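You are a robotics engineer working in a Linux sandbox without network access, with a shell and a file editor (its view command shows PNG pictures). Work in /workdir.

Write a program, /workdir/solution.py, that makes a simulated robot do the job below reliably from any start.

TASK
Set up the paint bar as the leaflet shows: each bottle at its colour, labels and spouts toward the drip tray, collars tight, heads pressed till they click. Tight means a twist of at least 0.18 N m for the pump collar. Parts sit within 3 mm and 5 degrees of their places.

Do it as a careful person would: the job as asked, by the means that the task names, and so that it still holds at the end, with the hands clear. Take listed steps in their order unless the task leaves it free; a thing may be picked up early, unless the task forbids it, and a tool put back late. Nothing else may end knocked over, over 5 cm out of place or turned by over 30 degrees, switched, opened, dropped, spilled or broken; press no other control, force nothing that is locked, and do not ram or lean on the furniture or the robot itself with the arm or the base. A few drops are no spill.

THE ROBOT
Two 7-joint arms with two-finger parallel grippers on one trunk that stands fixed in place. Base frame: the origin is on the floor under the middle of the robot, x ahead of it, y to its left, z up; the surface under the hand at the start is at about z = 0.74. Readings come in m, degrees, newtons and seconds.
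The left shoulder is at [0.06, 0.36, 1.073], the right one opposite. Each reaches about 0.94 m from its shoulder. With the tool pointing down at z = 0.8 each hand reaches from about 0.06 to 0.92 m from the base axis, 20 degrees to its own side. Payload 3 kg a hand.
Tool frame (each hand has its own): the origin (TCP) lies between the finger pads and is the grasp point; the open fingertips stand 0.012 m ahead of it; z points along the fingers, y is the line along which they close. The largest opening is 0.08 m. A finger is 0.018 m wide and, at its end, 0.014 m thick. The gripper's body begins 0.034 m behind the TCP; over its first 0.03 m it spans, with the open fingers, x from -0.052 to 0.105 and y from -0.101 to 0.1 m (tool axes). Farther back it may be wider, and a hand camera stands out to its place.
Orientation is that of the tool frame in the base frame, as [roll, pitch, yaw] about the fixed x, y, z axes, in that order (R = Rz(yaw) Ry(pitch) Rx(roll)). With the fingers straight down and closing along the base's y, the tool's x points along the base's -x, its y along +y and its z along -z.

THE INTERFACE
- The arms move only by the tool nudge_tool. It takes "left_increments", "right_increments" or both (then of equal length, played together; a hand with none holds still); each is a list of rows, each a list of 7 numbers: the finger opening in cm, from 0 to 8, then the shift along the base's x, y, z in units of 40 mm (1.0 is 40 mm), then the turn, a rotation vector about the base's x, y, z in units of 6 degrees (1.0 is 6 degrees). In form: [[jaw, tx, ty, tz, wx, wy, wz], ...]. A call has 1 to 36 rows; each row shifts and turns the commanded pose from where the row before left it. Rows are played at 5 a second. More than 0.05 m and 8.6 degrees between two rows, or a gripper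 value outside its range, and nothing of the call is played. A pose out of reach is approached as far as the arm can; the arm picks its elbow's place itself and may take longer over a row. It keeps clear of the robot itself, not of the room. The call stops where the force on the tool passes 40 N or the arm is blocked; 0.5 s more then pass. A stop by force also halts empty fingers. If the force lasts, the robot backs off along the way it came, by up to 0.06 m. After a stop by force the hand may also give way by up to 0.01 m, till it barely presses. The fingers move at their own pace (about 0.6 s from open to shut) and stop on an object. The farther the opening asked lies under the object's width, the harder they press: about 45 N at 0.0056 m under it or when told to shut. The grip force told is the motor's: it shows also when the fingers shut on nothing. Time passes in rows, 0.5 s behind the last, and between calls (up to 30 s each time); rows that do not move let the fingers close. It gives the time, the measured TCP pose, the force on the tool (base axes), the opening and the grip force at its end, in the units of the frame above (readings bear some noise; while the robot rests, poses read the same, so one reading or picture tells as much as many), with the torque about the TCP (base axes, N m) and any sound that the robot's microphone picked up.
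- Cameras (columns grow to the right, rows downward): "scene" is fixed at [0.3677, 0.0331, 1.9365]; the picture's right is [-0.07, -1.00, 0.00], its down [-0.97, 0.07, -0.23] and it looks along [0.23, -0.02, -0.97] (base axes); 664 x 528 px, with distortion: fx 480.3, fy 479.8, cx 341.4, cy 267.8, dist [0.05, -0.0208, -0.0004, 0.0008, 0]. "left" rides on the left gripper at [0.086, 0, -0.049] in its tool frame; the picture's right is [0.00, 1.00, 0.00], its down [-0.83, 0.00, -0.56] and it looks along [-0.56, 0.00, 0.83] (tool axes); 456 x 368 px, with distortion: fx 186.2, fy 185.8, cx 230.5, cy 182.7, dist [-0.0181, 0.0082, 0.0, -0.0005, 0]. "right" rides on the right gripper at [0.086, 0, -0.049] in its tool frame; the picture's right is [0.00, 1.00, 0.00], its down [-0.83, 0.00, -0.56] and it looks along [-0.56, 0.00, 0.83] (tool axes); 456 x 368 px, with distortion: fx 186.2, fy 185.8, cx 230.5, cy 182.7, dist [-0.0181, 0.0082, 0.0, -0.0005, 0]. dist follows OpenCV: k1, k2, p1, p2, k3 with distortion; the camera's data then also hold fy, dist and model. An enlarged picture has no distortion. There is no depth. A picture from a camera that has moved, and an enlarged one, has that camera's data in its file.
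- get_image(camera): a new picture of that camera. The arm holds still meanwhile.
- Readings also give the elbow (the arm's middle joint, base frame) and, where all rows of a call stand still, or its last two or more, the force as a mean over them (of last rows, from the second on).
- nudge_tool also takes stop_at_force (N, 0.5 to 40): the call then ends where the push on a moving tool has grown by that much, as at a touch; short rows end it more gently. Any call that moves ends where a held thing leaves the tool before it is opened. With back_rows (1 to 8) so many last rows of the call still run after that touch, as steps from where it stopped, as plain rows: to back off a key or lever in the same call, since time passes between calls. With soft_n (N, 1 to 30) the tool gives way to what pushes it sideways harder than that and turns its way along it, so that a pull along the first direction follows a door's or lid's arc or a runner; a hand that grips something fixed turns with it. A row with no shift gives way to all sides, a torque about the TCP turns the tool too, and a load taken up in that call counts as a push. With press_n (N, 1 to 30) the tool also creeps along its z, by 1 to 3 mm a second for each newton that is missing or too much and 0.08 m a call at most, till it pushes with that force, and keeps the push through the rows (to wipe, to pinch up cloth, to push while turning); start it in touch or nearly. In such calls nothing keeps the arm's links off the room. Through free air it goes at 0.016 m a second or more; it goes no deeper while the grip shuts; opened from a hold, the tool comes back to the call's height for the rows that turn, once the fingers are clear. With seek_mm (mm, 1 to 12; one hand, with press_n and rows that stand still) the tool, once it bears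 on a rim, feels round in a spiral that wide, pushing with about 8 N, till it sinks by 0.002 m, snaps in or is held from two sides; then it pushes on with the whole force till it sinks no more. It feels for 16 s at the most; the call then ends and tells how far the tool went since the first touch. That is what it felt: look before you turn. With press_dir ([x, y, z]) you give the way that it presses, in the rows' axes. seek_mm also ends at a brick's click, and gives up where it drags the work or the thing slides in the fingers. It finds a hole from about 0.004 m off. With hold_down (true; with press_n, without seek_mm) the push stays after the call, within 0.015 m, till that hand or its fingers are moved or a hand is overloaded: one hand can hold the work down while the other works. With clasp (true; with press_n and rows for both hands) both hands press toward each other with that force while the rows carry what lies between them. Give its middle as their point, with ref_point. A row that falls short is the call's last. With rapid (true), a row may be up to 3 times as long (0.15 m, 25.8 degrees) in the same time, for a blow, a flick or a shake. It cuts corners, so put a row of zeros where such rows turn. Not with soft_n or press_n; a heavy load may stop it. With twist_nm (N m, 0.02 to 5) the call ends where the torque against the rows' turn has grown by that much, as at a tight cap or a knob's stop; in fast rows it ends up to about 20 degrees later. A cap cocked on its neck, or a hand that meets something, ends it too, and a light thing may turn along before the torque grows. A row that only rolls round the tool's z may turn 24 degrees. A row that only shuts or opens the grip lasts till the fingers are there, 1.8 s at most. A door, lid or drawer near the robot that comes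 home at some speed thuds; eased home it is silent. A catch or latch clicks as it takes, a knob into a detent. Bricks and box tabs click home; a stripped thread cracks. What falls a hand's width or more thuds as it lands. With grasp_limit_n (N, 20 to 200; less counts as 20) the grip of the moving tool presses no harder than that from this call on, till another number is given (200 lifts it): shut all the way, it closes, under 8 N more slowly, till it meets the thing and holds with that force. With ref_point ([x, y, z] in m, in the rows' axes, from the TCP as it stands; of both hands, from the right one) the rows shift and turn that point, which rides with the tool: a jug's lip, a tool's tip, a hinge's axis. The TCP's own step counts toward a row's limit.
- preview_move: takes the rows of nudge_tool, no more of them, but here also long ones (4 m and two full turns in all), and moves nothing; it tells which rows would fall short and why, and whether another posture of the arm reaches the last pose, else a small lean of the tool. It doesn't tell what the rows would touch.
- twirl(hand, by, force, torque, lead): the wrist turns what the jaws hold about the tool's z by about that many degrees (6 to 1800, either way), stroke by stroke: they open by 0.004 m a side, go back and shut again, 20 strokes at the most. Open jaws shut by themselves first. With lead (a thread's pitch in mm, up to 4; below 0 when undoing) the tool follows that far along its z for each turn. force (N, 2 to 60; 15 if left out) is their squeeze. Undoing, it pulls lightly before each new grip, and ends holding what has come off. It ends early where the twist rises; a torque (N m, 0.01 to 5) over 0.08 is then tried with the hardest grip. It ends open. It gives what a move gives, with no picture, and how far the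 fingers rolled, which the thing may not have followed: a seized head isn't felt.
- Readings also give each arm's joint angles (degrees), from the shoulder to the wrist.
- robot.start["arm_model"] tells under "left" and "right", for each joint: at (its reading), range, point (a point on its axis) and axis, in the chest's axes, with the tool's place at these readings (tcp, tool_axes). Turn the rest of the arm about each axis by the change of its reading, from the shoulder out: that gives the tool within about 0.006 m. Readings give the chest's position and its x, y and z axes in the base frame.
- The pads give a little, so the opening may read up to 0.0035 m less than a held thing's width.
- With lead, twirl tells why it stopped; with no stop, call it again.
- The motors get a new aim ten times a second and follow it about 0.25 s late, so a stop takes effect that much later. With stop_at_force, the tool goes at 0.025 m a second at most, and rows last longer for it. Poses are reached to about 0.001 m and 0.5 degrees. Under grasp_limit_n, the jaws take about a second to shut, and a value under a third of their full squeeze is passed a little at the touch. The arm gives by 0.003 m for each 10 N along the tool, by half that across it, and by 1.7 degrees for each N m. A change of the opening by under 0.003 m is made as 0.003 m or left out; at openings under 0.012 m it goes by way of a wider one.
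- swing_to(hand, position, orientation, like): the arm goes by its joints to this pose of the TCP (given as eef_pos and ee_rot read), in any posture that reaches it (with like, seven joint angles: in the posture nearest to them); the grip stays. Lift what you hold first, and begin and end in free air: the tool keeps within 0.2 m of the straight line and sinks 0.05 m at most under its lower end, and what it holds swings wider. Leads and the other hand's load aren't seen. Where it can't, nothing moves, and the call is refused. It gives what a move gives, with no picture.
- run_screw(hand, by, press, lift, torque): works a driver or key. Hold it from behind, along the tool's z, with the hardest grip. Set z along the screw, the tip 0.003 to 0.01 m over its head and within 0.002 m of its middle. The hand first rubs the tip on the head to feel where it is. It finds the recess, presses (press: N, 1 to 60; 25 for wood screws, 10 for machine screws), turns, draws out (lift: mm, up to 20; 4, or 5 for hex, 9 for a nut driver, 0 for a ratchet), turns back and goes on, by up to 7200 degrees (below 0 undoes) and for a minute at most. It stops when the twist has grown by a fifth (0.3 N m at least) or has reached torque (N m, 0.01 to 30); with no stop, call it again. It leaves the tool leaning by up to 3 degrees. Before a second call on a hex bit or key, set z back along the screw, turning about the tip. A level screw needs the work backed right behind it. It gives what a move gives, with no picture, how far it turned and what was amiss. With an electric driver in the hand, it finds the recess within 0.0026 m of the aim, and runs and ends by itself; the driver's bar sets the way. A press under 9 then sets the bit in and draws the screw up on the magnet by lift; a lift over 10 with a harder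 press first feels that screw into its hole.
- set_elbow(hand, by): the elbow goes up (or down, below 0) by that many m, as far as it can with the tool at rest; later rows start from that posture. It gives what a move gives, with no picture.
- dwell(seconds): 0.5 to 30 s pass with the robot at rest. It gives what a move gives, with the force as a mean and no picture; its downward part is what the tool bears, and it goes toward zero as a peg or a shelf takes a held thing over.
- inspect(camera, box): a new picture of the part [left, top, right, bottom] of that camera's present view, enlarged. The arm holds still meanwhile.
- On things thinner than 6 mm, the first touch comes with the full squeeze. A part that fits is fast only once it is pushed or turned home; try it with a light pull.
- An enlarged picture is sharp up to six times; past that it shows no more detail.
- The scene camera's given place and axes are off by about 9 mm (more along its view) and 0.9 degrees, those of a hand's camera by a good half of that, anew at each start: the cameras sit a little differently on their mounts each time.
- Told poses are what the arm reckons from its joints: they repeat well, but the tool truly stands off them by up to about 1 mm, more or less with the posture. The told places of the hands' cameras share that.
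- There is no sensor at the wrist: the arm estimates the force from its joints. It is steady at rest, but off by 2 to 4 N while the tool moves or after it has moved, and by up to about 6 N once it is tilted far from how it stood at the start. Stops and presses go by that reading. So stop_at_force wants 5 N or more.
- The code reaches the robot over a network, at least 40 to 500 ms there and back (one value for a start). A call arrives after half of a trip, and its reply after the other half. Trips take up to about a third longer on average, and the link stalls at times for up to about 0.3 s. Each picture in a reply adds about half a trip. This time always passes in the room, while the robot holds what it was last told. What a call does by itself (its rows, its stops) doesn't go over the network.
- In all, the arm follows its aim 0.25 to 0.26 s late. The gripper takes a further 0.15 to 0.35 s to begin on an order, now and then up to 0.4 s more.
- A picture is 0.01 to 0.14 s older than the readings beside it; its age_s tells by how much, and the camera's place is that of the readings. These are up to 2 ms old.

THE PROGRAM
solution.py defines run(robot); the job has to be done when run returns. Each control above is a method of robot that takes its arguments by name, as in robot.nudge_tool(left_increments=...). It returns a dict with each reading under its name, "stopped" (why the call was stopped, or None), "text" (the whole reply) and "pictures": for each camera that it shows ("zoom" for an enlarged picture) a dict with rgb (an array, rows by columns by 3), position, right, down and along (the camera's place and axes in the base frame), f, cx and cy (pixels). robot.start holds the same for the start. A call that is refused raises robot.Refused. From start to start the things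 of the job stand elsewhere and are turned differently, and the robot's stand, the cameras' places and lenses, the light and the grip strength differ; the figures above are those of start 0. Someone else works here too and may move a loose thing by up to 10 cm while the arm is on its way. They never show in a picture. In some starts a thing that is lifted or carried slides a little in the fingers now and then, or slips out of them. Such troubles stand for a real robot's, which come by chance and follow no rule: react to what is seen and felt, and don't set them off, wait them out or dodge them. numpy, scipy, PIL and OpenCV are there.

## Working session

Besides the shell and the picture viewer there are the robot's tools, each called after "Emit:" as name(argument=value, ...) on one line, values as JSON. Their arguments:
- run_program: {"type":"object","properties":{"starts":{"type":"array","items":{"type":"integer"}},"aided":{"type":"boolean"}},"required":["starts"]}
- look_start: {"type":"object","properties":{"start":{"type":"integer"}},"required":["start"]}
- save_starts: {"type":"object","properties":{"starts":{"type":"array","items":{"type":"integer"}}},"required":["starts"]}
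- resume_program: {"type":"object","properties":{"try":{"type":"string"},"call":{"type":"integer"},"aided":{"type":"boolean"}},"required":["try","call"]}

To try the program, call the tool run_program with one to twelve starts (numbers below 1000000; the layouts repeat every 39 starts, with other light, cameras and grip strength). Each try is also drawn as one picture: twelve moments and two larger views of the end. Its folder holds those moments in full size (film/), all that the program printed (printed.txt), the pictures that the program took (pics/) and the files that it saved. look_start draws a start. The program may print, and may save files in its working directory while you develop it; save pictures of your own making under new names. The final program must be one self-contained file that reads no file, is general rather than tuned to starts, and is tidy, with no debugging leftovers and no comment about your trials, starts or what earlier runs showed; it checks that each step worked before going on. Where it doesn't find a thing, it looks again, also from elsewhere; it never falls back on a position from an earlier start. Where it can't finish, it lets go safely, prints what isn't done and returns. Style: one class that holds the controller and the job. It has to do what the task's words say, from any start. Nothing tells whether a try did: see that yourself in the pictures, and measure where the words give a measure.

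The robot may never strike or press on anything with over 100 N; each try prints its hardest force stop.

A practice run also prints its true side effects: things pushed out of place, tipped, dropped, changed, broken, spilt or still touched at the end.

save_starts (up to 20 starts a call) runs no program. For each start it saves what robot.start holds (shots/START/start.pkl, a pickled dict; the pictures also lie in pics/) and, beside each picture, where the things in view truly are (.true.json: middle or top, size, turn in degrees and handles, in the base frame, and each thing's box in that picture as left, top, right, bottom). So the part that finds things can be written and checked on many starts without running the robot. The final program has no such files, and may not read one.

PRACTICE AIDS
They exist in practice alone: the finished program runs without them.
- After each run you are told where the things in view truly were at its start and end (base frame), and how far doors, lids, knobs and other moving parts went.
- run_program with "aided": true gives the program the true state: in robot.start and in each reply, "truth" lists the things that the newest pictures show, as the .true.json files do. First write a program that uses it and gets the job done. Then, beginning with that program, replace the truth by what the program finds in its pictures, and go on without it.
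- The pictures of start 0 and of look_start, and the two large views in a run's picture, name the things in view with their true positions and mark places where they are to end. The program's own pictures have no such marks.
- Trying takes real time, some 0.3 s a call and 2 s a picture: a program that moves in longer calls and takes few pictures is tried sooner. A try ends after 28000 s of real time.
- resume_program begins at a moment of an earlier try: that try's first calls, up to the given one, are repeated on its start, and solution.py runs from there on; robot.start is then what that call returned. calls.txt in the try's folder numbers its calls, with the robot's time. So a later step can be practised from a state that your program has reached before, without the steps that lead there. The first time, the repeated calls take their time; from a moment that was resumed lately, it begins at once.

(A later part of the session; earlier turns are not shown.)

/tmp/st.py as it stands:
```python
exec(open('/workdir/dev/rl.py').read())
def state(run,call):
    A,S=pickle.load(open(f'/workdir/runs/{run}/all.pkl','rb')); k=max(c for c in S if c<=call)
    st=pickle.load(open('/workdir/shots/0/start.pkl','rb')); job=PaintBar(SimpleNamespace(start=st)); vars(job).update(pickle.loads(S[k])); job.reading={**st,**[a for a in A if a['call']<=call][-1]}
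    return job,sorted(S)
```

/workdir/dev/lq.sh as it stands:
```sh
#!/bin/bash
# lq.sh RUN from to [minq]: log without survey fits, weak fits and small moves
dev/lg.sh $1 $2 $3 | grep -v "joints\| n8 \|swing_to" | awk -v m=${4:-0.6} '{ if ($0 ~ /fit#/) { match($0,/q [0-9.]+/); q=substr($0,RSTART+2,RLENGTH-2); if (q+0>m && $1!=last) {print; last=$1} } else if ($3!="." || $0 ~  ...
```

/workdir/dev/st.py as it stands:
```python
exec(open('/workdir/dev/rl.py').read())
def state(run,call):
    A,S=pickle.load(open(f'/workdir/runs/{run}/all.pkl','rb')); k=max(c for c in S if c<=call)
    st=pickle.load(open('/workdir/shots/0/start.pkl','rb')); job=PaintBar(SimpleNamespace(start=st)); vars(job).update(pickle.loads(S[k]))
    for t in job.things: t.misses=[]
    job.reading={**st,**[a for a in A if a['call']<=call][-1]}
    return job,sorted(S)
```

```bash
cd /workdir; cat dev/lg.sh; dev/lq.sh 035_start12 1000 1140 0.0 | head -70; echo ....; dev/lq.sh 035_start12 2709 2822 0.0 | head -50
```

```text
#!/bin/bash
# lg.sh RUN from to  (call numbers)
awk -v a=$2 -v b=$3 '$1>=a && $1<=b' /workdir/runs/$1/out.txt | sed 's/stopped in row/STOP/; s/(\(right\|left\) hand): the force on.*//; s/step \[[^]]*\]//' | tr -s ' ' | cut -c1-150
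1004 2203 put head15 right 0
1004 2203 DROP head row 16
1005 2208 . right 23 [590.6 34.7 948.4] F [-1.0, 2.0, -0.4] T [-0.19, 0.02, 0.23] w 0.0394 ['heard: thud']
1006 2210 !! the head has slipped out of the fingers
1008 2214 install head15
1008 2214 hunt head15
1008 2214 survey
1039 2280 fit#428 head n3 q 0.07/0.06 at [ 757.2 -211.4 759.2] -106.7 err [-0.9 0.7 -1. ] dyaw -0.7 tilt 0.6/1
1046 2301 fit#431 head n3 q 0.33/0.29 at [592.3 35. 898.5] -176.7 err [-74.2 -3. 6.6] dyaw 0.3 tilt 0.1/1
1056 2323 fit#434 head n3 q 0.34/0.32 at [685.3 -48.5 754.1] -72.5 err [-14.7 -0.5 -6.3] dyaw 66.5 tilt 86.2/148
1062 2355 fit#442 head n3 q 0.28/0.24 at [721.1 -87.3 749.5] -80.7 err [ 22.1 -40. -9.6] dyaw 58.3 tilt 89.2/148
1069 2390 fit#450 head n3 q 0.71/0.35 at [503.4 88.5 751.5] -98.1 err [-175.3 0.8 -159.2] dyaw 78.9 tilt 91.5/1
1075 2434 fit#458 head n3 q 0.49/0.35 at [502.2 123.6 751.9] -99.7 err [-175.4 35.3 -158.9] dyaw 77.3 tilt 92.2/1
1082 2480 fit#466 head n3 q 0.07/0.04 at [262.8 175.6 753.2] -40.0 err [-419. 89.4 -153.1] dyaw 137.0 tilt 84.0/1
1089 2498 fit#475 head n3 q 0.46/0.39 at [592.2 29.1 834.6] -165.9 err [-79.1 -8.1 -60.7] dyaw 11.1 tilt 7.4/1
1095 2532 fit#482 head n3 q 0.69/0.37 at [690.5 113.3 752.2] -95.5 err [ 11.2 25.8 -158.4] dyaw 81.5 tilt 90.9/1
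1101 2577 fit#490 head n3 q 0.76/0.37 at [636.1 108.3 752.7] -94.4 err [ -42. 20.3 -157.9] dyaw 82.6 tilt 91.1/1
1107 2622 fit#499 head n3 q 0.52/0.47 at [547.7 102.7 751.2] 114.9 err [ -93.1 50. -143.4] dyaw -68.1 tilt 7.3/1
1113 2666 fit#506 head n3 q 0.62/0.32 at [522.5 103.1 753.7] -80.4 err [-155.7 15. -156.3] dyaw 96.6 tilt 88.6/1
1120 2710 fit#515 head n3 q 0.50/0.30 at [697. 67. 756.5] -171.6 err [ 27.3 30.3 -139.3] dyaw 5.4 tilt 9.2/1
1126 2756 fit#523 head n3 q 0.52/0.47 at [603.2 66.2 751.2] -175.1 err [ -64.2 29.9 -144.8] dyaw 1.9 tilt 8.8/1
1132 2802 fit#531 head n3 q 0.36/0.32 at [553.5 64.4 750.4] -160.6 err [-120.2 26.6 -145.1] dyaw 16.4 tilt 7.8/1
1138 2847 fit#539 head n3 q 0.56/0.37 at [490.1 60.5 752.5] 178.3 err [-174.3 24. -142.8] dyaw -4.7 tilt 7.4/1
1138 2847 !! the head can't be found
1140 2881 install head15
1140 2881 hunt head15
1140 2881 survey
....
2709 10549 fit#2133 head n3 q 0.46/0.42 at [486.4 61.8 747.9] -173.5 err [ -34.3 32.7 -145.1] dyaw 4.5 tilt 4.7/1
2709 10549 !! the head can't be found
2709 10549 install head15
2709 10549 hunt head15
2709 10549 survey
2738 10640 fit#2158 head n3 q 0.08/0.06 at [ 756.9 -210.4 759.2] -106.8 err [-1.1 1.8 -1. ] dyaw -0.8 tilt 0.2/1
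2745 10661 fit#2161 head n3 q 0.30/0.24 at [591. 34.1 900. ] -178.5 err [72.3 4.1 9. ] dyaw -0.5 tilt 0.2/1
2756 10686 fit#2164 head n3 q 0.33/0.31 at [685.2 -49. 754. ] -57.8 err [-15.1 -2.1 -5. ] dyaw 81.2 tilt 82.3/149
2762 10717 fit#2172 head n3 q 0.24/0.21 at [720.5 -89.1 750.2] -101.8 err [ 19.1 -41.4 -9.6] dyaw 37.2 tilt 91.9/149
2769 10751 fit#2180 head n3 q 0.56/0.45 at [502.2 119.3 752.9] -97.8 err [-41.9 158.8 -3.8] dyaw 49.2 tilt 91.3/173
2776 10797 fit#2188 head n3 q 0.62/0.36 at [503.6 84.5 751.5] -104.1 err [-40.4 124. -5.4] dyaw 42.9 tilt 92.4/173
2782 10842 fit#2196 head n3 q 0.08/0.05 at [263.7 174. 754. ] -38.2 err [-271.2 95.9 -151.2] dyaw 139.8 tilt 83.2/1
2789 10860 fit#2204 head n3 q 0.04/0.09 at [622.2 32.5 753.6] -89.6 err [77.1 72.5 -2.6] dyaw 57.4 tilt 89.5/173
2801 10915 fit#2212 barrel n3 q 0.90/0.85 at [590.9 35.2 863.1] -178.2 err [-1.2 1.3 -0.4] tilt 0.2/0
2808 10932 fit#2215 head n3 q 0.56/0.44 at [669. -55.7 771.5] -139.8 err [-2.5 -1.9 0.7] dyaw -0.8 tilt 175.8/149
2808 10932 plan_pass head15 
2808 10932 -> plan(right cost 6.6 at [ 0. -57.4 7.5] head -90 lean 176 yaw 0) | plan(left cost 0.0 at [ 0. 0. 22.] head 90 lean 0 yaw 0)
2815 10980 fit#2223 barrel n3 q 0.50/0.36 at [591.2 34.8 863.1] -178.2 err [-0.8 0.7 -0.4] tilt 0.5/0
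2817 10987 take head15 plan(right cost 6.6 at [ 0. -57.4 7.5] head -90 lean 176 yaw 0)
2819 10993 fit#2226 head n1 q 0.50/0.29 at [668.9 -55.6 771.5] -139.5 err [-2.6 -1.7 0.7] dyaw -0.5 tilt 175.8/149
2819 10993 !! the head has moved
2822 11002 !! undone ['head15']
2822 11002 end; real 11912 cpu 5889
```

```bash
cd /workdir; cat dev/at.py; cat dev/cases.py | head -60; sed -n 1,140p dev/p1_vision.py
```

```text
# at.py run:call ... -> montage of the last fit picture before that call
import sys,re,cv2,numpy as np
ims=[]
for a in sys.argv[1:]:
    run,call=a.split(':'); L=[l for l in open(f'/workdir/runs/{run}/out.txt') if 'fit#' in l and int(l.split()[0])<=int(call)]
    c=L[-1].split()[0]; L=[l for l in L if l.split()[0]==c]; l=max(L,key=lambda l:float(re.search(r'q ([\d.]+)',l).group(1)))
    n=int(re.search(r'fit#(\d+)',l).group(1)); print(a,re.sub(r'step \[[^]]*\]','',' '.join(l.split())))
    im=cv2.imread(f'/workdir/runs/{run}/fit{n:03d}.jpg'); im=cv2.resize(np.hstack([im]*3)[:,:912],None,fx=.7,fy=.7,interpolation=cv2.INTER_AREA)
    cv2.putText(im,a,(4,16),0,.5,(0,0,0),2); ims.append(im)
ims+=[ims[0]*0]*(len(ims)%2)
cv2.imwrite('/tmp/m.png',np.vstack([np.hstack(ims[i:i+2]) for i in range(0,len(ims),2)]))
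exec(open('/workdir/dev/st.py').read()); import time
def case(run,call,n,k):
    job,S=state(run,call); F,_,_=load(run); th=job.things[k]; th.base=None; th.pose=F[n]['result']; th.fell=True; th.lost=False; return job,th
def show(p): return p and f'{p.hand} cost {p.cost:.1f} at {p.grip.pose[:3,3]} w {p.grip.width:.0f} least {p.grip.least}'
CASES=[('029_start6',492,264,11),('029_start17',611,329,13),('029_start2',1384,599,15),('029_start44',1342,517,14),('029_start44',1480,614,15),('029_start2',1039,468,10),('028_start10',715,None,10)]
if __name__=='__main__':
  for c in CASES[:-1]:
    job,th=case(*c); t=time.time(); p=job.plan(th,th.seat); a,b=job.plan_pass(th,th.seat); print(c,'direct',show(p),'|',show(a),'|',show(b),'%.1fs'%(time.time()-t))
def why(job,th):
    P=job.where(th); ob=job.obstacles(th); B=inverse(job.board.pose)@P
    print(th.name,'at',P[:3,3],'in board',B[:3,3],'z axis',B[:3,2].round(2).tolist(),'y axis',B[:3,1].round(2).tolist(),'board yaw %.0f'%yaw_of(job.board.pose))
    rows=[]
    for g in make_pinches(th.kind,P)+make_grabs(th.kind,P):
        t=P@g.pose; r=np.min([room_for(shift(z=z)@t,g.opening,ob) for z in (0,30)],axis=0)
        h=job.nearest_hand(th); rows.append((r[0],r[1],job.posture(h,t)[0],job.posture(h,t)[2],heading_of(t),180-tilt_of(t),g.width,*g.pose[:3,3]))
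    R=np.array(rows); print(len(R),'body ok',(R[:,0]>4).sum(),'fingers ok',(R[:,1]>.5).sum(),'both',((R[:,0]>4)&(R[:,1]>.5)).sum())
    S=R[(R[:,0]>4)&(R[:,1]>.5)]; print(S[np.argsort(S[:,2])][:6])
"""Sets up the paint bar: stand, drip tray, grate, bottles, barrels, collars and pump heads.

Lengths are in mm and angles in degrees; poses are 4 x 4 matrices.  A part's own frame has its
origin in the middle of its foot (a barrel's: under its flange); fronts, labels and spouts
face its -y.
"""
import functools
import itertools
from types import SimpleNamespace

import cv2
import numpy as np
from scipy.linalg import eigh
from scipy.spatial.transform import Rotation

X, Y, UP = np.eye(3)
TABLE = 740.0
PAINTS = ("yellow", "blue", "green")
POCKETS = (-74.0, 0.0, 74.0)
POCKET_Y, RECESS_Y = 34.2, -35.7
RACK_PLACES = (-70.0, 0.0, 70.0)
GRATE_SLOTS = 9.18 * np.array([-10.5, -8.5, -6.5, -1.5, 1.5, 6.5, 8.5, 10.5])
UNSURE = 0.35


# ---------------------------------------------------------------------------- geometry

def shift(x=0.0, y=0.0, z=0.0):
    pose = np.eye(4)
    pose[:3, 3] = x, y, z
    return pose


def turn(x=0.0, y=0.0, z=0.0):
    """The pose of a rotation vector."""
    pose = np.eye(4)
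    pose[:3, :3] = Rotation.from_rotvec([x, y, z], degrees=True).as_matrix()
    return pose


def inverse(pose):
    return np.linalg.inv(pose)


def carry(pose, points):
    return np.asarray(points, float) @ pose[:3, :3].T + pose[:3, 3]


def rotvec(pose):
    return Rotation.from_matrix(pose[:3, :3]).as_rotvec(degrees=True)


def nudged(pose, step):
    """The pose shifted by step[:3] and turned about its own origin by step[3:]."""
    result = turn(*step[3:]) @ pose
    result[:3, 3] = pose[:3, 3] + step[:3]
    return result


def spun(pose, yaw):
    return nudged(pose, (0, 0, 0, 0, 0, yaw))


def difference(pose, origin):
    """The step that nudges origin into pose."""
    return np.r_[pose[:3, 3] - origin[:3, 3], rotvec(pose @ inverse(origin))]


def wrap(angle):
    return (angle + 180.0) % 360.0 - 180.0


def yaw_of(pose):
    return np.degrees(np.arctan2(pose[1, 0], pose[0, 0]))


def tilt_of(pose):
    return np.degrees(np.arccos(np.clip(pose[2, 2], -1.0, 1.0)))


def unit(vectors):
    return vectors / np.maximum(np.linalg.norm(vectors, axis=-1, keepdims=True), 1e-9)


def box(x0, x1, y0, y1, z0, z1):
    return False, np.array([x0, y0, z0], float), np.array([x1, y1, z1], float)


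def drum(radius, z0, z1):
    return True, np.array([-radius, -radius, z0], float), np.array([radius, radius, z1], float)


def corners(solid):
    return np.array(list(itertools.product(*zip(solid[1], solid[2]))))


def hidden(points, eye, solids, skin=0.3):
    """Which points the solids hide from the eye."""
    ray = eye - points
    ray = np.where(np.abs(ray) < 1e-9, 1e-9, ray)
    result = np.zeros(len(points), bool)
    for is_round, low, high in solids:
        first, second = (low + skin - points) / ray, (high - skin - points) / ray
        enter, leave = np.minimum(first, second).max(1), np.maximum(first, second).min(1)
        if is_round:
            a, b = (ray[:, :2] ** 2).sum(1), (points * ray)[:, :2].sum(1)
            root = b * b - a * ((points[:, :2] ** 2).sum(1) - (high[0] - skin) ** 2)
            half = np.sqrt(np.maximum(root, 0.0))
            enter, leave = np.maximum(enter, (-b - half) / a), np.minimum(leave, (half - b) / a)
        result |= (leave > np.maximum(enter, 0.0)) & (enter < 1.0)
    return result


# ---------------------------------------------------------------------------- the parts' shapes

SOLIDS = {
    "stand": [box(-118, 118, -70, 70, 0, 10), box(-118, 118, -70, -63, 0, 16),
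              box(-118, -109, -70, 0, 0, 16), box(109, 118, -70, 0, 0, 16),
              box(-118, 118, -8.5, 9, 0, 16), box(-118, 118, -1.5, 9, 0, 42),
              box(-118, 118, 59.3, 70, 0, 42)]
             + [box(x0, x1, -1.5, 70, 0, 42) for x0, x1 in ((-118, -99), (-49, -25), (25, 49), (99, 118))],
    "tray": [box(-107, 107, -25, 25, 0, 3), box(-106, 106, -26, -23, 1, 16), box(-106, 106, 23, 26, 1, 16),
             box(-108, -105, -24, 24, 1, 16), box(105, 108, -24, 24, 1, 16)],
    "grate": [box(-103, 103, -21, 21, 0, 9), box(-38.8, -35.2, -12, 12, 0, 25), box(35.2, 38.8, -12, 12, 0, 25)],
    "bottle": [box(-24, 24, -17.5, 17.5, 3, 82), box(-17.5, 17.5, -24, 24, 3, 82), box(-21.5, 21.5, -21.5, 21.5, 0, 86),
               drum(17, 80, 90), drum(13.1, 80, 111.3)],
    "barrel": [drum(2.9, -85, 0), drum(8.5, -23, 0), drum(12.5, 0, 2), drum(7, 0, 20), drum(4, 0, 38),
               drum(2.8, 0, 40)],
    "collar": [drum(17, 0.8, 14.5), drum(15.8, 0, 17)],
    "head": [drum(7.4, 0, 15), drum(13.4, 16, 25), drum(11.5, 14, 27.5), box(-3, 3, -58, 0, 17, 22.5),
             box(-2.8, 2.8, -62, -57, 9.2, 17)],
    "board": [box(-115, 115, -117.5, 117.5, 0, 6), box(-115, 115, 72.5, 112.5, 66, 96),
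              box(-115, -105, 72.5, 112.5, 0, 96), box(105, 115, 72.5, 112.5, 0, 96)]
             + [box(x - half, x + half, 12.5 - half, 12.5 + half, 0, z)
                for x in RACK_PLACES for half, z in ((6.5, 20), (3.5, 33))],
    "leaflet": [box(-210, 210, 0.51 * z - 97, 0.51 * z - 94, z, z + 3) for z in range(0, 270, 12)],
}

# The ways in which a part comes to rest when it falls.
RESTS = {
```

```bash
cd /workdir; sed -n 140,509p dev/p1_vision.py
```

```text
RESTS = {
    "tray": [turn(y=angle) for angle in (4, 10, 17, 26)] + [turn(x=angle) for angle in (0, 20, 45, 90, 180)],
    "grate": [turn(y=angle) for angle in (4, 10, 17, 26)] + [turn(x=angle) for angle in (0, 20, 45, 119, 180)],
    "bottle": [turn()] + [turn(x=angle) @ turn(z=roll) for angle in (30, 52, 72, 122, 106, 90) for roll in (60, 30, 0)],
    "barrel": [turn(x=angle) for angle in (66, 98, 83)],
    "collar": [turn(x=angle) for angle in (0, 15, 90, 180)],
    "head": [turn(x=angle) for angle in (8, 34, 172)] + [turn(x=10) @ turn(y=angle) for angle in (68, -68, 90, -90)],
}


def line(start, end, count):
    """Samples of a straight edge: points and directions."""
    start, end = np.array(start, float), np.array(end, float)
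    along = np.linspace(0.06, 0.94, count)[:, None]
    return start + (end - start) * along, np.tile(unit(end - start), (count, 1))


def rectangle(x0, x1, y0, y1, z, counts, cut=0.0):
    return ([line((x0 + cut, y, z), (x1 - cut, y, z), counts[0]) for y in (y0, y1)]
            + [line((x, y0 + cut, z), (x, y1 - cut, z), counts[1]) for x in (x0, x1)])


def ring(radius, z, count=40):
    angle = np.arange(count) * 2 * np.pi / count
    cos, sin = np.cos(angle), np.sin(angle)
    return [(np.c_[radius * cos, radius * sin, z + 0 * cos], np.c_[-sin, cos, 0 * cos])]


def rim(radius, z, rounding, eye, count=40):
    """The outline of a drum's rounded upper edge, or with a rounding below 0 of its lower edge."""
    out, directions = ring(1, 0, count)[0]
    centres = (radius - abs(rounding)) * out + (z - rounding) * UP
    normals = unit(np.cross(eye - centres, directions))
    normals *= np.sign(normals[:, 2:] * rounding)
    shown = (normals * out).sum(1) > 0.05
    return [((centres + abs(rounding) * normals)[shown], directions[shown])]


def flanks(start, end, radius, eye, count, facing=()):
    """The outlines of a rod or cone as seen from the eye; of a rounded edge, the one between its faces."""
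    start, end, (first, last) = np.array(start, float), np.array(end, float), np.broadcast_to(radius, 2)
    axis = unit(end - start)
    out = eye - start - axis * ((eye - start) @ axis)
    lean = (first + (last - first) * ((eye - start) @ axis) / ((end - start) @ axis)) / max(np.linalg.norm(out), 1e-6)
    if abs(lean) > 0.8:
        return []
    sides = [lean * unit(out) + side * np.sqrt(1 - lean ** 2) * np.cross(axis, unit(out)) for side in (-1, 1)]
    return [line(start + first * side, end + last * side, count) for side in sides
            if all(side @ face >= 0 for face in facing)]


def outline(kind, eye):
    """The edges of a part that a camera at eye may see, as points and directions."""
    def upright(radius, z0, z1, count):
        return flanks(z0 * UP, z1 * UP, radius, eye, count)

    if kind == "stand":
        edges = rectangle(-117.8, 117.8, -1.5, 69.8, 41.7, (24, 10)) + rectangle(-118, 118, -70, 70, 0, (16, 10))
        edges += [line((-x, y, 15.9), (x, y, 15.9), 24) for x, y in ((117.8, -69.8), (109.2, -62.9))]
        edges += [line((x, -63, 15.9), (x, -8, 15.9), 8) for x in (-117.8, -109.2, 109.2, 117.8)]
        for x in POCKETS:
            edges += rectangle(x - 25, x + 25, POCKET_Y - 25, POCKET_Y + 25, 41.7, (7, 7))
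            edges += rectangle(x - 22.2, x + 22.2, -1.4, 7, 41.7, (7, 3))[1:]
    elif kind == "tray":
        edges, inner, outer, foot = [], (3, 16), (0.2, 15.8), (0.5, 0.9)
        near, far = ([inner, foot], [outer, inner]) if eye[2] > 0 else ([outer], [foot])
        for out, along, reach, half, count in ((X, Y, 108, 20, 14), (Y, X, 26, 102, 30)):
            for side in (out, -out):
                for inset, z in near if eye @ side > reach else far:
                    middle = (reach - inset) * side + z * UP
                    edges.append(line(middle - half * along, middle + half * along, count))
    elif kind == "grate":
        face = 9 if eye[2] > 0 else 0
        edges = rectangle(-103, 103, -21, 21, face, (30, 14))
        for x in GRATE_SLOTS:
            edges += rectangle(x - 2.5, x + 2.5, -16.1, 16.1, face, (1, 2), cut=2.4)
        edges += [line((x, -12, 25), (x, 12, 25), 5) for x in (-38.8, -35.2, 35.2, 38.8)]
    elif kind == "bottle":
        edges = ring(13.1, 111.3, 32) + ring(9.3, 111.3, 32)
        for out, along in ((X, Y), (Y, -X), (-X, -Y), (-Y, X)):
            corner = 17.5 * (out + along)
            edges += flanks(corner + 8 * UP, corner + 78 * UP, 6.5, eye, 16, (out, along))
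            for radius, z, face in ((7.8, 82.5, UP), (2.5, 2.5, -UP)):
                middle = (24 - radius) * out + z * UP
                edges += flanks(middle - 17 * along, middle + 17 * along, radius, eye, 14, (out, face))
    elif kind == "barrel":
        edges = ring(12.45, 2, 20) + ring(2.9, 40, 16) + upright(7, 4, 19, 8) + upright(4, 23, 37, 10)
        edges += upright(8.5, -22, -2, 6) + upright((3.3, 8.5), -38, -23, 4) + upright(2.9, -84, -42, 10)
        edges += rim(2.9, -85.3, -1.2, eye, 12)
    elif kind == "collar":
        edges = rim(17.15, 17.5, 2.8, eye) + rim(17.15, 0, -0.8, eye) + upright(17.2, 1, 14, 6)
        edges += ring(7.5, 17, 24) + ring(13.4, 0, 32)
    elif kind == "head":
        nozzle = -59.7 * Y
        edges = rim(13.55, 27.75, 3, eye) + rim(13.55, 13.6, -2, eye) + upright(13.55, 16, 24, 4)
        edges += upright(7.55, 0, 11, 4) + rim(7.55, 0, -0.3, eye, 24) + ring(4.7, 0, 16)
        edges += flanks((0, -16, 21), (0, -52, 19.3), 4, eye, 16) + flanks((0, -58.1, 14), nozzle + 9 * UP, 4, eye, 3)
        edges += [(points + nozzle, directions) for points, directions in rim(4, 9, -0.3, eye - nozzle, 12)]
    elif kind == "board":
        edges = rectangle(-115, 115, -117.5, 117.5, 6, (24, 24)) + rectangle(-115, 115, 72.5, 112.5, 96, (24, 8))
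    else:
        edges = [line((-210, y, z), (210, y, z), 30) for y, z in ((-97, 0), (38, 265))]
        edges += [line((x, -97, 0), (x, 38, 265), 24) for x in (-210, 210)]
    return np.vstack([edge[0] for edge in edges]), np.vstack([edge[1] for edge in edges])


# ---------------------------------------------------------------------------- the parts' colours

# Mean and spread of log brightness, log red/green and log blue/green, relative to the table top.
COLOURS = {
    "table": ((0.0, 0.0, 0.0), (0.30, 0.04, 0.04)),
    "wood": ((-0.6, 0.10, -0.25), (0.22, 0.05, 0.07)),
    "hollow": ((-1.3, 0.10, -0.22), (0.30, 0.06, 0.08)),
    "white": ((0.17, -0.17, 0.035), (0.15, 0.03, 0.03)),
    "steel": ((-0.33, -0.14, 0.02), (0.20, 0.035, 0.03)),
    "slate": ((-0.08, -0.235, 0.08), (0.20, 0.025, 0.025)),
    "black": ((-1.1, -0.14, 0.05), (0.35, 0.07, 0.05)),
    "yellow": ((-0.3, 0.02, -1.15), (0.35, 0.10, 0.38)),
    "blue": ((-0.5, -0.52, 0.53), (0.30, 0.13, 0.17)),
    "green": ((-0.65, -0.55, -0.44), (0.30, 0.14, 0.16)),
}


def patch(x0, x1, y0, y1):
    return np.array(list(itertools.product(np.arange(x0, x1 + 1, 4.0), np.arange(y0, y1 + 1, 4.0))))


def border(x, y):
    return np.vstack([edge[0][:, :2] for edge in rectangle(-x, x, -y, y, 0, (int(x / 2), int(y / 2)))])


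def circles(*radii):
    return np.vstack([ring(radius, 0, 16)[0][0][:, :2] for radius in radii])


def colour_pattern(kind, paint=None):
    """What a part looks like from above: weight, colours, height and points of each feature."""
    pale = ("white", "steel")
    if kind == "stand":
        pockets = np.vstack([patch(x - 16, x + 16, 18, 50) for x in POCKETS])
        strips = np.vstack([patch(x - 18, x + 18, 0, 4) for x in POCKETS])
        walls = np.vstack([patch(x - 4, x + 4, 8, 64) for x in (-108, -37, 37, 108)])
        return [(0.3, ("wood", "black") + pale, 14, patch(-112, 112, -66, -22)), (0.4, ("wood", "hollow"), 42, walls),
                (0.2, ("hollow", "black") + PAINTS, 42, pockets), (0.1, PAINTS, 42, strips),
                (0.8, ("table", "slate"), 20, border(132, 84)), (-0.8, tuple(COLOURS), 20, border(132, 84))]
    if kind == "tray":
        return [(0.6, ("white",), 10, patch(-100, 100, -20, 20)), (0.4, pale, 10, patch(-100, 100, -20, 20)),
                (-1.0, pale + ("slate",), 10, border(118, 36))]
    if kind == "grate":
        return [(0.5, ("steel", "black"), 9, patch(-96, 96, -12, 12)),
                (0.5, pale + ("black",), 9, patch(-96, 96, -16, 16)),
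                (-1.0, pale + ("slate", "black"), 9, border(113, 31))]
    if kind == "bottle":
        return ([(0.3, (paint,), z, circles(8, 17)) for z in (20, 50, 80)]
                + [(0.2, pale + ("black",), 110, circles(10)), (-0.3, (paint,), 50, circles(46))])
    if kind == "collar":
        return [(1.0, ("black",), 13, circles(5, 11)), (-0.5, ("black",), 10, circles(28)),
                (0.5, ("table", "slate"), 10, circles(30)), (-0.5, tuple(COLOURS), 10, circles(30))]
    if kind in ("barrel", "head"):
        return [(0.6, ("white",), 14, circles(2, 7)), (0.4, pale, 14, circles(2, 7)), (-0.8, pale, 14, circles(24))]
    if kind == "board":
        heads = np.vstack([patch(x - 6, x + 6, 6, 18) for x in RACK_PLACES])
        grey = ("slate", "steel")
        return [(0.6, ("slate",), 6, patch(-104, 104, -110, -46)), (0.3, grey, 96, patch(-108, 108, 78, 106)),
                (0.1, ("white",), 46, heads), (-0.6, ("slate",), 6, border(127, 130))]
    heights = (10, 70, 130, 190)
    return ([(0.25, pale, z, patch(-200, 200, 0.51 * z - 97, 0.51 * z - 96)) for z in heights]
            + [(-0.4, pale, 20, np.vstack([patch(x, x + 40, -90, -84) for x in (-260, 220)])),
               (-0.4, pale, 0, patch(-200, 200, -112, -111))])


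# ---------------------------------------------------------------------------- pictures

def gripper_solids(opening):
    """The gripper in the tool's frame."""
    solids = [box(-26, 26, -102, 102, -100, -34), box(70, 108, -17, 17, -82, -43), box(20, 75, -12, 12, -95, -60),
              box(-52, -25, -18, 18, -90, -50), drum(50, -160, -100), drum(80, -300, -160)]
    for thick, z0, z1 in ((14, -9, 12), (20, -22, -9), (27, -34, -22)):
        solids += [box(-10.5, 10.5, opening / 2, opening / 2 + thick, z0, z1),
                   box(-10.5, 10.5, -opening / 2 - thick, -opening / 2, z0, z1)]
    return solids


def project(shot, points):
    """Pixels of points given in the camera's frame."""
    return shot.centre + shot.f * points[..., :2] / np.maximum(points[..., 2:], 1.0)


def sample(image, pixels):
    pixels = np.clip(pixels, -9, 9999).astype(np.float32)
    return cv2.remap(image, pixels[..., 0], pixels[..., 1], cv2.INTER_LINEAR)


def blot(mask, shot, pose, solids, slack):
    """Clears the mask where it shows the solids; their pose is given in the camera's frame."""
    for _, low, high in solids:
        points = carry(pose, corners((False, low - slack, high + slack)))
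        cv2.fillConvexPoly(mask, cv2.convexHull(project(shot, points).astype(np.int32)), 0)


def make_shot(picture, hand, tool, opening, mount, slack):
    """A picture without distortion, in log colours, with the pixels that the gripper leaves free."""
    rgb, f = picture["rgb"], picture["f"]
    free = np.full(rgb.shape[:2], 255, np.uint8)
    if "dist" in picture:
        told = np.array([[f, 0, picture["cx"] - 0.5], [0, picture["fy"], picture["cy"] - 0.5], [0, 0, 1]])
        wanted = np.array([told[0], [0, f, told[1, 2]], told[2]])
        rgb, free = (cv2.undistort(image, told, np.array(picture["dist"]), None, wanted) for image in (rgb, free))
    shot = SimpleNamespace(hand=hand, tool=tool, f=f, centre=np.array([picture["cx"], picture["cy"]]) - 0.5,
                           image=cv2.GaussianBlur(rgb.astype(np.float32), (0, 0), 1.0))
    blot(free, shot, inverse(mount), [box(-26, 26, -102, 102, -50, -34)] + gripper_solids(opening)[6:], slack)
    shot.free = cv2.erode((free > 250).astype(np.float32), np.ones((7, 7)), borderValue=0)
    return shot


def colour_shares(shot, camera):
    """For each colour, how likely each pixel shows it.  The table top sets the white balance."""
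    image = np.log(shot.image + 12.0)
    features = np.dstack([image.mean(2), image[..., 0] - image[..., 1], image[..., 2] - image[..., 1]])
    ground = np.stack(np.meshgrid(np.arange(300, 900, 8.0), np.arange(-520, 520, 8.0), TABLE), -1)[:, :, 0]
    pixels = project(shot, carry(inverse(camera), ground))
    seen = sample(features, pixels)[sample(shot.free, pixels) > 0.99]
    pink = seen[(np.abs(seen[:, 1] - 0.24) < 0.14) & (np.abs(seen[:, 2] + 0.11) < 0.11)]
    features -= np.median(pink, axis=0) if len(pink) > 50 else (4.9, 0.2, -0.11)
    odds = {name: np.exp(-0.5 * (((features - np.float32(mean)) / np.float32(spread)) ** 2).sum(2))
            / np.float32(np.prod(spread) ** 0.5) for name, (mean, spread) in COLOURS.items()}
    total = sum(odds.values()) + 0.02
    return {name: value / total for name, value in odds.items()}


def find_pattern(pattern, shots, cameras, area, yaws, cell=4.0):
    """How well the pattern matches at each place of the area, at its best yaw there."""
    reach = int(max(np.linalg.norm(feature[3], axis=1).max() for feature in pattern) / cell) + 2
    xs, ys = (np.arange(low - reach * cell, high + reach * cell, cell) for low, high in area)
    grid = np.stack(np.meshgrid(xs, ys, 0.0, indexing="ij"), -1)[:, :, 0]
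    layers = []
    for _, colours, z, _ in pattern:
        total, weights = 0.0, 0.05
        for shot, camera in zip(shots, cameras):
            points = grid + (0, 0, TABLE + z)
            steep = (camera[2, 3] - TABLE) / np.linalg.norm(points - camera[:3, 3], axis=2)
            pixels = project(shot, carry(inverse(camera), points))
            weight = sample(shot.free, pixels) * steep ** 4
            total = total + weight * sample(sum(shot.shares[name] for name in colours), pixels)
            weights = weights + weight
        layers.append((total / weights).astype(np.float32))
    best, best_yaw = np.full(grid.shape[:2], -9.0), np.zeros(grid.shape[:2])
    for yaw in yaws:
        score = 0.0
        for (weight, _, _, points), layer in zip(pattern, layers):
            cells = np.rint(points @ turn(z=yaw)[:2, :2].T / cell).astype(int) + reach
            kernel = np.zeros((2 * reach + 1,) * 2, np.float32)
            np.add.at(kernel, tuple(cells.T), weight / len(cells))
            score = score + cv2.filter2D(layer, -1, kernel)
        best_yaw[score > best] = yaw
        best = np.maximum(best, score)
    inner = np.s_[reach:-reach, reach:-reach]
    return best[inner], grid[inner][..., :2], best_yaw[inner]


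def edge_samples(kind, pose, shot, camera, blockers):
    """The part's visible edges in a picture, and how they move there with the part and the camera."""
    eye, axes = camera[:3, 3], camera[:3, :3]
    points, directions = outline(kind, carry(inverse(pose), eye))
    points, directions = carry(pose, points), directions @ pose[:3, :3].T
    local = carry(inverse(camera), points)
    pixels = project(shot, local)
    seen = sample(shot.free, pixels[None])[0] > 0.99
    for place, solids in [(pose, SOLIDS[kind])] + blockers:
        back = inverse(place)
        seen[seen] = ~hidden(carry(back, points[seen]), carry(back, eye), solids)
    points, directions, local, pixels = points[seen], directions[seen], local[seen], pixels[seen]
    flow = np.zeros((len(points), 2, 3))
    flow[:, 0, 0] = flow[:, 1, 1] = 1.0
    flow[:, :, 2] = -local[:, :2] / local[:, 2:]
    flow = flow * (shot.f / local[:, 2, None, None]) @ axes.T
    tangents = unit(np.einsum("nij,nj->ni", flow, directions))
    normals = np.c_[tangents[:, 1], -tangents[:, 0]]
    pull = np.einsum("ni,nij->nj", normals, flow)
    return SimpleNamespace(pixels=pixels, tangents=tangents, normals=normals, flow=flow, scale=shot.f / local[:, 2],
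                           by_part=np.c_[pull, np.radians(np.cross(points - pose[:3, 3], pull))],
                           by_camera=-np.c_[pull @ axes, np.radians(np.cross(local, pull @ axes))])


def ridge_maps(shot, spread):
    """Edge strength from 0 to 1 for eight directions, widened by spread pixels."""
    across, down = np.gradient(shot.image, axis=(1, 0))
    xx, xy, yy = ((a * b).sum(2) for a, b in ((across, across), (across, down), (down, down)))
    power = xx + yy + 1e-6
    size = 2 * int(spread) + 1
    maps = []
    for angle in np.arange(8) * np.pi / 8:
        cos, sin = float(np.cos(angle)), float(np.sin(angle))
        strength = ((xx * cos * cos + 2 * xy * cos * sin + yy * sin * sin) / power) ** 4 * power / (power + 30)
        widened = cv2.dilate(strength, cv2.getStructuringElement(cv2.MORPH_ELLIPSE, (size, size)))
        maps.append(cv2.blur(widened, (size, size)) * shot.free)
    return np.array(maps)


def search_edges(kind, poses, views, radius, plane=(X, Y)):
    """Of the poses, each shifted in the plane by up to radius, the one whose outline meets most edges."""
    steps = np.linspace(-radius, radius, 21)
    offsets = np.array(list(itertools.product(steps, steps))) @ plane
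    maps = [ridge_maps(shot, 1 + 0.04 * radius * shot.f / np.linalg.norm(camera[:3, 3] - poses[0][:3, 3]))
            for shot, camera, _ in views]
    best = (-1.0, poses[0])
    for pose in poses:
        total, count = np.zeros(len(offsets)), 20
        for view, ridges in zip(views, maps):
            edges = edge_samples(kind, pose, *view)
            pixels = np.rint(edges.pixels[:, :, None] + edges.flow @ offsets.T).astype(int)
            direction = np.rint(np.arctan2(edges.normals[:, 1], edges.normals[:, 0]) * 8 / np.pi).astype(int) % 8
            total += ridges[direction[:, None], pixels[:, 1].clip(0, ridges.shape[1] - 1),
                            pixels[:, 0].clip(0, ridges.shape[2] - 1)].sum(0)
            count += len(pixels)
        if total.max() / count > best[0]:
            best = total.max() / count, shift(*offsets[total.argmax()]) @ pose
    return best[1]


def nearest_edges(shot, edges, window):
    """The distance along each normal to the likeliest edge within the window, and whether there is one."""
    steps = np.arange(-np.ceil(window) - 1, np.ceil(window) + 1.1, 0.5)
    across = edges.pixels[:, None] + steps[None, :, None] * edges.normals[:, None]
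    profile = sum(sample(shot.image, across + k * edges.tangents[:, None]) for k in (-1.5, 0, 1.5)) / 3
    slope = np.linalg.norm(profile[:, 2:] - profile[:, :-2], axis=2)
    before, middle, after = slope[:, :-2], slope[:, 1:-1], slope[:, 2:]
    steps = steps[2:-2]
    merit = (np.minimum(middle, 20) * np.exp(-0.5 * (steps / (0.6 * window)) ** 2)
             * ((middle >= after) & (middle > before) & (middle > 3)))
    index = np.arange(len(merit)), merit.argmax(1)
    bend = np.minimum(before[index] - 2 * middle[index] + after[index], -1e-6)
    return steps[index[1]] + 0.25 * (before[index] - after[index]) / bend, merit[index] > 0


def fit_edges(kind, pose, views, spread, windows=(5, 4, 3, 2, 2), mount_spread=None, frame=None):
    """Moves the part, and optionally the camera on its mount, until its outline lies on the edges.

    spread tells how far the pose may be off along and about the frame's axes.
    Returns the pose, the mount's correction, the share of the outline that met an edge, and that
    share in the level direction where it is weakest (UNSURE where no edge tells).
    """
    change = np.eye(12)
    if frame is not None:
        change[:3, :3] = change[3:6, 3:6] = frame[:3, :3].T
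        change[:3, 3:6] = frame[:3, :3].T @ np.radians(np.cross(np.eye(3), frame[:3, 3] - pose[:3, 3]).T)
    firmness = change.T @ np.diag(np.r_[spread, mount_spread or [1e-4] * 6] ** -2.0) @ change
    prior, mount = pose, np.eye(4)
    for window in windows:
        rows, gaps, found, tolerance = [], [], [], []
        for shot, camera, blockers in views:
            edges = edge_samples(kind, pose, shot, camera @ mount, blockers)
            if len(edges.pixels):
                gap, good = nearest_edges(shot, edges, window)
                rows.append(np.c_[edges.by_part, edges.by_camera])
                gaps.append(gap)
                found.append(good)
                tolerance.append(np.maximum(1.2, 0.4 * edges.scale))
        if sum(map(len, gaps)) < 20:
            return SimpleNamespace(pose=prior, mount=np.eye(4), share=0.0, weakest=UNSURE)
        rows, gaps, found, tolerance = map(np.concatenate, (rows, gaps, found, tolerance))
        gone, step = np.r_[difference(pose, prior), difference(mount, np.eye(4))], np.zeros(12)
        for _ in range(5):
            weight = 0.3 * found / (1 + ((gaps - rows @ step) / (0.25 * window)) ** 2)
            step = np.linalg.solve(rows.T @ (weight[:, None] * rows) + firmness,
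                                   rows.T @ (weight * gaps) - firmness @ gone)
        pose, mount = nudged(pose, step[:6]), mount @ nudged(np.eye(4), step[6:])
    met, ways, doubt = found & (np.abs(gaps - rows @ step) < tolerance), unit(rows[:, :3])[:, :2], 6 * np.eye(2)
    weakest = eigh(ways[met].T @ ways[met] + UNSURE * doubt, ways.T @ ways + doubt, eigvals_only=True)[0]
    return SimpleNamespace(pose=pose, mount=mount, share=met.mean(), weakest=weakest)
```

```bash
cd /workdir; cat dev/st.py; cat dev/p3_dev.py; python3 dev/at.py 035_start12:1056 035_start12:1062 035_start12:2808 035_start12:2819; grep "fit#" runs/035_start12/out.txt | awk '$1>=2790 && $1<=2809' | sed 's/step \[[^]]*\]//' | tr -s ' ' | cut -c1-160
```

```text
exec(open('/workdir/dev/rl.py').read())
def state(run,call):
    A,S=pickle.load(open(f'/workdir/runs/{run}/all.pkl','rb')); k=max(c for c in S if c<=call)
    st=pickle.load(open('/workdir/shots/0/start.pkl','rb')); job=PaintBar(SimpleNamespace(start=st)); vars(job).update(pickle.loads(S[k]))
    for t in job.things: t.misses=[]
    job.reading={**st,**[a for a in A if a['call']<=call][-1]}
    return job,sorted(S)


# ======== development only ========
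import time as _time, pickle as _pickle, traceback as _tb, os as _os
np.set_printoptions(suppress=True, precision=1, linewidth=220)
_OUT = open('out.txt', 'w'); _S = SimpleNamespace(all=[], states={}, truth=[], n=0, t=0, depth=0, calls=0, job=None, fits=[], shots={})
def _log(*a): print(f'{_S.calls:3d} {_S.t:5.0f} ' + ' ' * _S.depth, *a, file=_OUT, flush=True)
_OFF = dict(stand=(0,0,21),tray=(0,0,8),grate=(0,0,12.5),bottle=(0,0,56),barrel=(0,0,-22.5),collar=(0,0,8.5),head=(0,-25,14),board=(0,0,48),leaflet=(0,0,133))
def _vs(kind, pose):
    c = carry(pose, _OFF[kind]); ts = [t for t in _S.truth if (kind in t['name'] if kind != 'stand' else t['name'].endswith('stand'))]
    if not ts: return ''
    t = min(ts, key=lambda t: np.linalg.norm(np.array(t['centre']) * 1000 - c))
    sym = dict(tray=180, grate=180, bottle=90).get(kind, 360)
    y = '' if kind in ('barrel', 'collar') else f" dyaw {(yaw_of(pose) - t['yaw'] + sym / 2) % sym - sym / 2:.1f}"
    return f"err {c - np.array(t['centre']) * 1000}{y} tilt {tilt_of(pose):.1f}/{t['tilt']}"
class _Robot:
    def __init__(s, r): s.r = r; s.start = r.start; s.Refused = r.Refused
    def __getattr__(s, name):
        def call(**k):
            _S.calls += 1; r = getattr(s.r, name)(**k); _S.t = r.get('t', _S.t)
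            for t in r.get('truth') or []:
                _S.truth = [o for o in _S.truth if not (o['name'] == t['name'] and (not o['name'].startswith('pump') or np.linalg.norm(np.subtract(o['centre'], t['centre'])) < .02))] + [t]
            _S.all.append(dict(call=_S.calls, name=name, args=k, truth=r.get('truth'), **{kk: v for kk, v in r.items() if kk not in ('pictures', 'truth', 'args', 'name')}))
            heard = [x for x in r['text'].split('\n') if x.startswith('heard')]
            if name == 'nudge_tool':
                h = 'left' if 'left_increments' in k else 'right'
                if r['stopped'] or heard or 'twist_nm' in k or 'stop_at_force' in k or _S.loud:
                    _log('  .', h, len(k[h + '_increments']), np.array(r[h + '_eef_pos']) * 1000, 'F', r[h + '_wrist_force'], 'T', r[h + '_ft_torque'], 'w', r[h + '_width'], (r['stopped'] or '')[:90], heard or '')
            elif name in ('swing_to',) or heard: _log('  .', name, heard)
            if name in ('set_elbow', 'swing_to') and abs(r[k['hand'] + '_joint angles'][2]) > 45: _log('  . joints', r[k['hand'] + '_joint angles'])
            if 'out of reach' in r['text'] and name == 'nudge_tool': _log('  . SHORT', [x for x in r['text'].split('\n') if 'out of reach' in x][0][:200])
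            return r
        return call
_S.loud = _S.quiet = False
_fit_edges = fit_edges
def fit_edges(kind, pose, views, *a, **k):
    res = _fit_edges(kind, pose, views, *a, **k); p, m, q = res.pose, res.mount, res.share
    if _S.quiet: return res
    _S.n += 1
    _log(f'  fit#{_S.n} {kind} n{len(views)} q {q:.2f}/{res.weakest:.2f} at {p[:3, 3]} {yaw_of(p):.1f} step {difference(p, pose)}', _vs(kind, p), *([f'mount {difference(m, np.eye(4)).round(2).tolist()}'] if np.abs(m - np.eye(4)).max() > .01 else []))
    ims = []
    _S.fits.append(dict(n=_S.n, kind=kind, prior=pose, result=p, q=q, args=(a, k), truth=[t for t in _S.truth if kind in t['name']], views=[(shot.call, cam, [(pp, next((n for n in SOLIDS if SOLIDS[n] is ss), ss)) for pp, ss in bl]) for shot, cam, bl in views]))
    for shot, cam, bl in views[-3:]:
        im = np.clip(shot.image, 0, 255).astype(np.uint8)[..., ::-1].copy(); im[shot.free < .5] //= 2
        e = edge_samples(kind, p, shot, cam @ m, bl)
        if len(e.pixels):
            g, ok = nearest_edges(shot, e, 2)
            for u, kk in zip(e.pixels, ok & (abs(g) < np.maximum(1.2, .4 * e.scale))): cv2.circle(im, tuple((u * 8).round().astype(int).tolist()), 8, (0, 255, 0) if kk else (0, 0, 255), -1, cv2.LINE_AA, 3)
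        ims.append(cv2.resize(im, (456, 368)))
    cv2.imwrite(f'fit{_S.n:03d}.jpg', np.hstack(ims), [1, 88])
    return res
def _short(v):
    if isinstance(v, SimpleNamespace):
        if hasattr(v, 'grip'): return f'plan({v.hand} cost {v.cost:.1f} at {v.grip.pose[:3, 3]} head {heading_of(v.grip.pose):.0f} lean {180 - tilt_of(v.grip.pose):.0f} yaw {v.yaw})'
        return getattr(v, 'name', '') + str(getattr(v, 'number', ''))
    if isinstance(v, np.ndarray) and v.shape == (4, 4): return f'{v[:3, 3]}/{yaw_of(v):.0f}'
    if isinstance(v, list): return f'[{len(v)}]'
    if isinstance(v, tuple): return ' | '.join(map(_short, v))
    return f'{v:.1f}' if isinstance(v, float) else str(v)
def _trace(name, loud=False):
    f = getattr(PaintBar, name)
    def g(self, *a, **k):
        _log(name, *map(_short, a)); _S.depth += 1; was = _S.loud; _S.loud = loud or was
        try: r = f(self, *a, **k)
        except RuntimeError as e:
            if not hasattr(e, 'told'): _log('!!', e); e.told = 1
            raise
        finally: _S.depth -= 1; _S.loud = was
        if r is not None and not isinstance(r, list): _log(' ->', _short(r))
        return r
    setattr(PaintBar, name, g)
for _n in 'survey calibrate install hunt take put check_seat find_label shift_stand drag_stand plan_pass pass_over meet press_home turn_head set_down slip_on'.split():
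    if hasattr(PaintBar, _n): _trace(_n)
_trace('press', True); _trace('tighten')
_tight = PaintBar.tighten
def _tight2(self, hand, c):
    try: _tight(self, hand, c)
    finally: _log('  twists', ' '.join(f'{100 * t:.0f}' for t in c.twists))
PaintBar.tighten = _tight2
_hold = PaintBar.check_hold
def _hold2(self, hand, thing, shot):
    before = self.where(thing); _S.quiet = 1
    try: _hold(self, hand, thing, shot)
    finally: _S.quiet = 0; fit_edges(thing.kind, self.where(thing), self.views(thing, [shot]), [.01] * 6, (2,)); _log('  hold moved', difference(self.where(thing), before))
PaintBar.check_hold = _hold2
_shoot = PaintBar.shoot
def _shoot2(self, *a, **k):
    s = _shoot(self, *a, **k); s.call = _S.calls
    _S.shots[s.call] = dict(hand=s.hand, tool=s.tool, f=s.f, centre=s.centre, camera=self.camera(s), width=self.width(s.hand), truth=list(_S.truth), jpg=cv2.imencode('.jpg', np.clip(s.image + .5, 0, 255).astype(np.uint8), [1, 97, cv2.IMWRITE_JPEG_SAMPLING_FACTOR, cv2.IMWRITE_JPEG_SAMPLING_FACTOR_444])[1], free=cv2.imencode('.png', (s.free * 255).astype(np.uint8))[1])
    return s
PaintBar.shoot = _shoot2
_persist = PaintBar.persist
def _persist2(self, step, *a):
    shots = [t.shots for t in self.things]
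    for t in self.things: t.shots = []
    _S.states[_S.calls] = _pickle.dumps({k: v for k, v in vars(self).items() if k not in ('robot', 'reading', 'lenses')})
    for t, sh in zip(self.things, shots): t.shots = sh
    return _persist(self, step, *a)
PaintBar.persist = _persist2
_STATE = None
def _job(robot):
    if 'arm_model' not in robot.start or not all(h in (robot.start.get('pictures') or {}) for h in HANDS):
        st = dict(robot.start); st['pictures'] = {}
        for h in HANDS: r = robot.get_image(camera=h); st['pictures'][h] = r['pictures'][h]
        st.setdefault('chest position', [0, 0, 1.073]); st.setdefault('arm_model', {h: {'point': [[.06, .36 * HANDS[h], 0]]} for h in HANDS})
        rb = _Robot(robot); rb.start = st
    else: rb = _Robot(robot)
    job = PaintBar(rb)
    if _STATE: vars(job).update(_pickle.loads(_STATE))
    return job
def _main(job): job.run()
def run(robot):
    t0 = _time.time(); job = _job(robot)
    try: _main(job)
    except Exception: _log(_tb.format_exc()); raise
    finally: _pickle.dump((_S.fits, _S.shots), open('fits.pkl', 'wb')); _pickle.dump((_S.all, _S.states), open('all.pkl', 'wb')); _log('end; real', round(_time.time() - t0), 'cpu', round(_time.process_time()))
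035_start12:1056 1056 2323 fit#437 head n3 q 0.58/0.51 at [668.7 -55.4 771.6] -140.8  err [-2.6 -0.7 1.1] dyaw -1.8 tilt 175.7/148
035_start12:1062 1062 2355 fit#443 head n3 q 0.50/0.29 at [670.2 -59.2 739.3] 41.7  err [ 1.5 -6. -5.9] dyaw -179.3 tilt 9.8/148
035_start12:2808 2808 10932 fit#2215 head n3 q 0.56/0.44 at [669. -55.7 771.5] -139.8  err [-2.5 -1.9 0.7] dyaw -0.8 tilt 175.8/149
035_start12:2819 2819 10993 fit#2226 head n1 q 0.50/0.29 at [668.9 -55.6 771.5] -139.5  err [-2.6 -1.7 0.7] dyaw -0.5 tilt 175.8/149
2801 10915 fit#2212 barrel n3 q 0.90/0.85 at [590.9 35.2 863.1] -178.2 err [-1.2 1.3 -0.4] tilt 0.2/0
2801 10915 fit#2213 barrel n3 q 0.90/0.85 at [590.9 35.2 863.1] -178.2 err [-1.2 1.3 -0.4] tilt 0.2/0
2801 10915 fit#2214 barrel n3 q 0.90/0.85 at [590.9 35.2 863.1] -178.2 err [-1.2 1.3 -0.4] tilt 0.2/0
2808 10932 fit#2215 head n3 q 0.56/0.44 at [669. -55.7 771.5] -139.8 err [-2.5 -1.9 0.7] dyaw -0.8 tilt 175.8/149
2808 10932 fit#2216 head n3 q 0.51/0.36 at [663.8 -51.1 740. ] 40.3 err [-5.1 0.9 -5.5] dyaw 179.3 tilt 11.0/149
2808 10932 fit#2217 head n3 q 0.39/0.24 at [671.4 -51.2 765.9] 34.4 err [ 0.6 -2.5 7. ] dyaw 173.4 tilt 37.2/149
2808 10932 fit#2218 head n3 q 0.50/0.45 at [669.5 -56.1 770.3] -138.9 err [-1.9 -1.5 -1.2] dyaw 0.1 tilt 173.9/149
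2808 10932 fit#2219 head n3 q 0.40/0.33 at [658.5 -59.3 746.9] 46.0 err [-4.4 -2.7 -5.5] dyaw -175.0 tilt 66.7/149
2808 10932 fit#2220 head n3 q 0.42/0.39 at [681.8 -41.9 748.3] 16.0 err [ 1.3 2.2 -6.1] dyaw 155.0 tilt 70.4/149
2808 10932 fit#2221 head n3 q 0.44/0.34 at [652.7 -69.5 755.2] 158.8 err [-7.3 -6.3 -3.7] dyaw -62.2 tilt 93.4/149
2808 10932 fit#2222 head n3 q 0.45/0.44 at [681.6 -43. 757.3] -60.4 err [ 1.3 1.8 -3.6] dyaw 78.6 tilt 92.9/149
```

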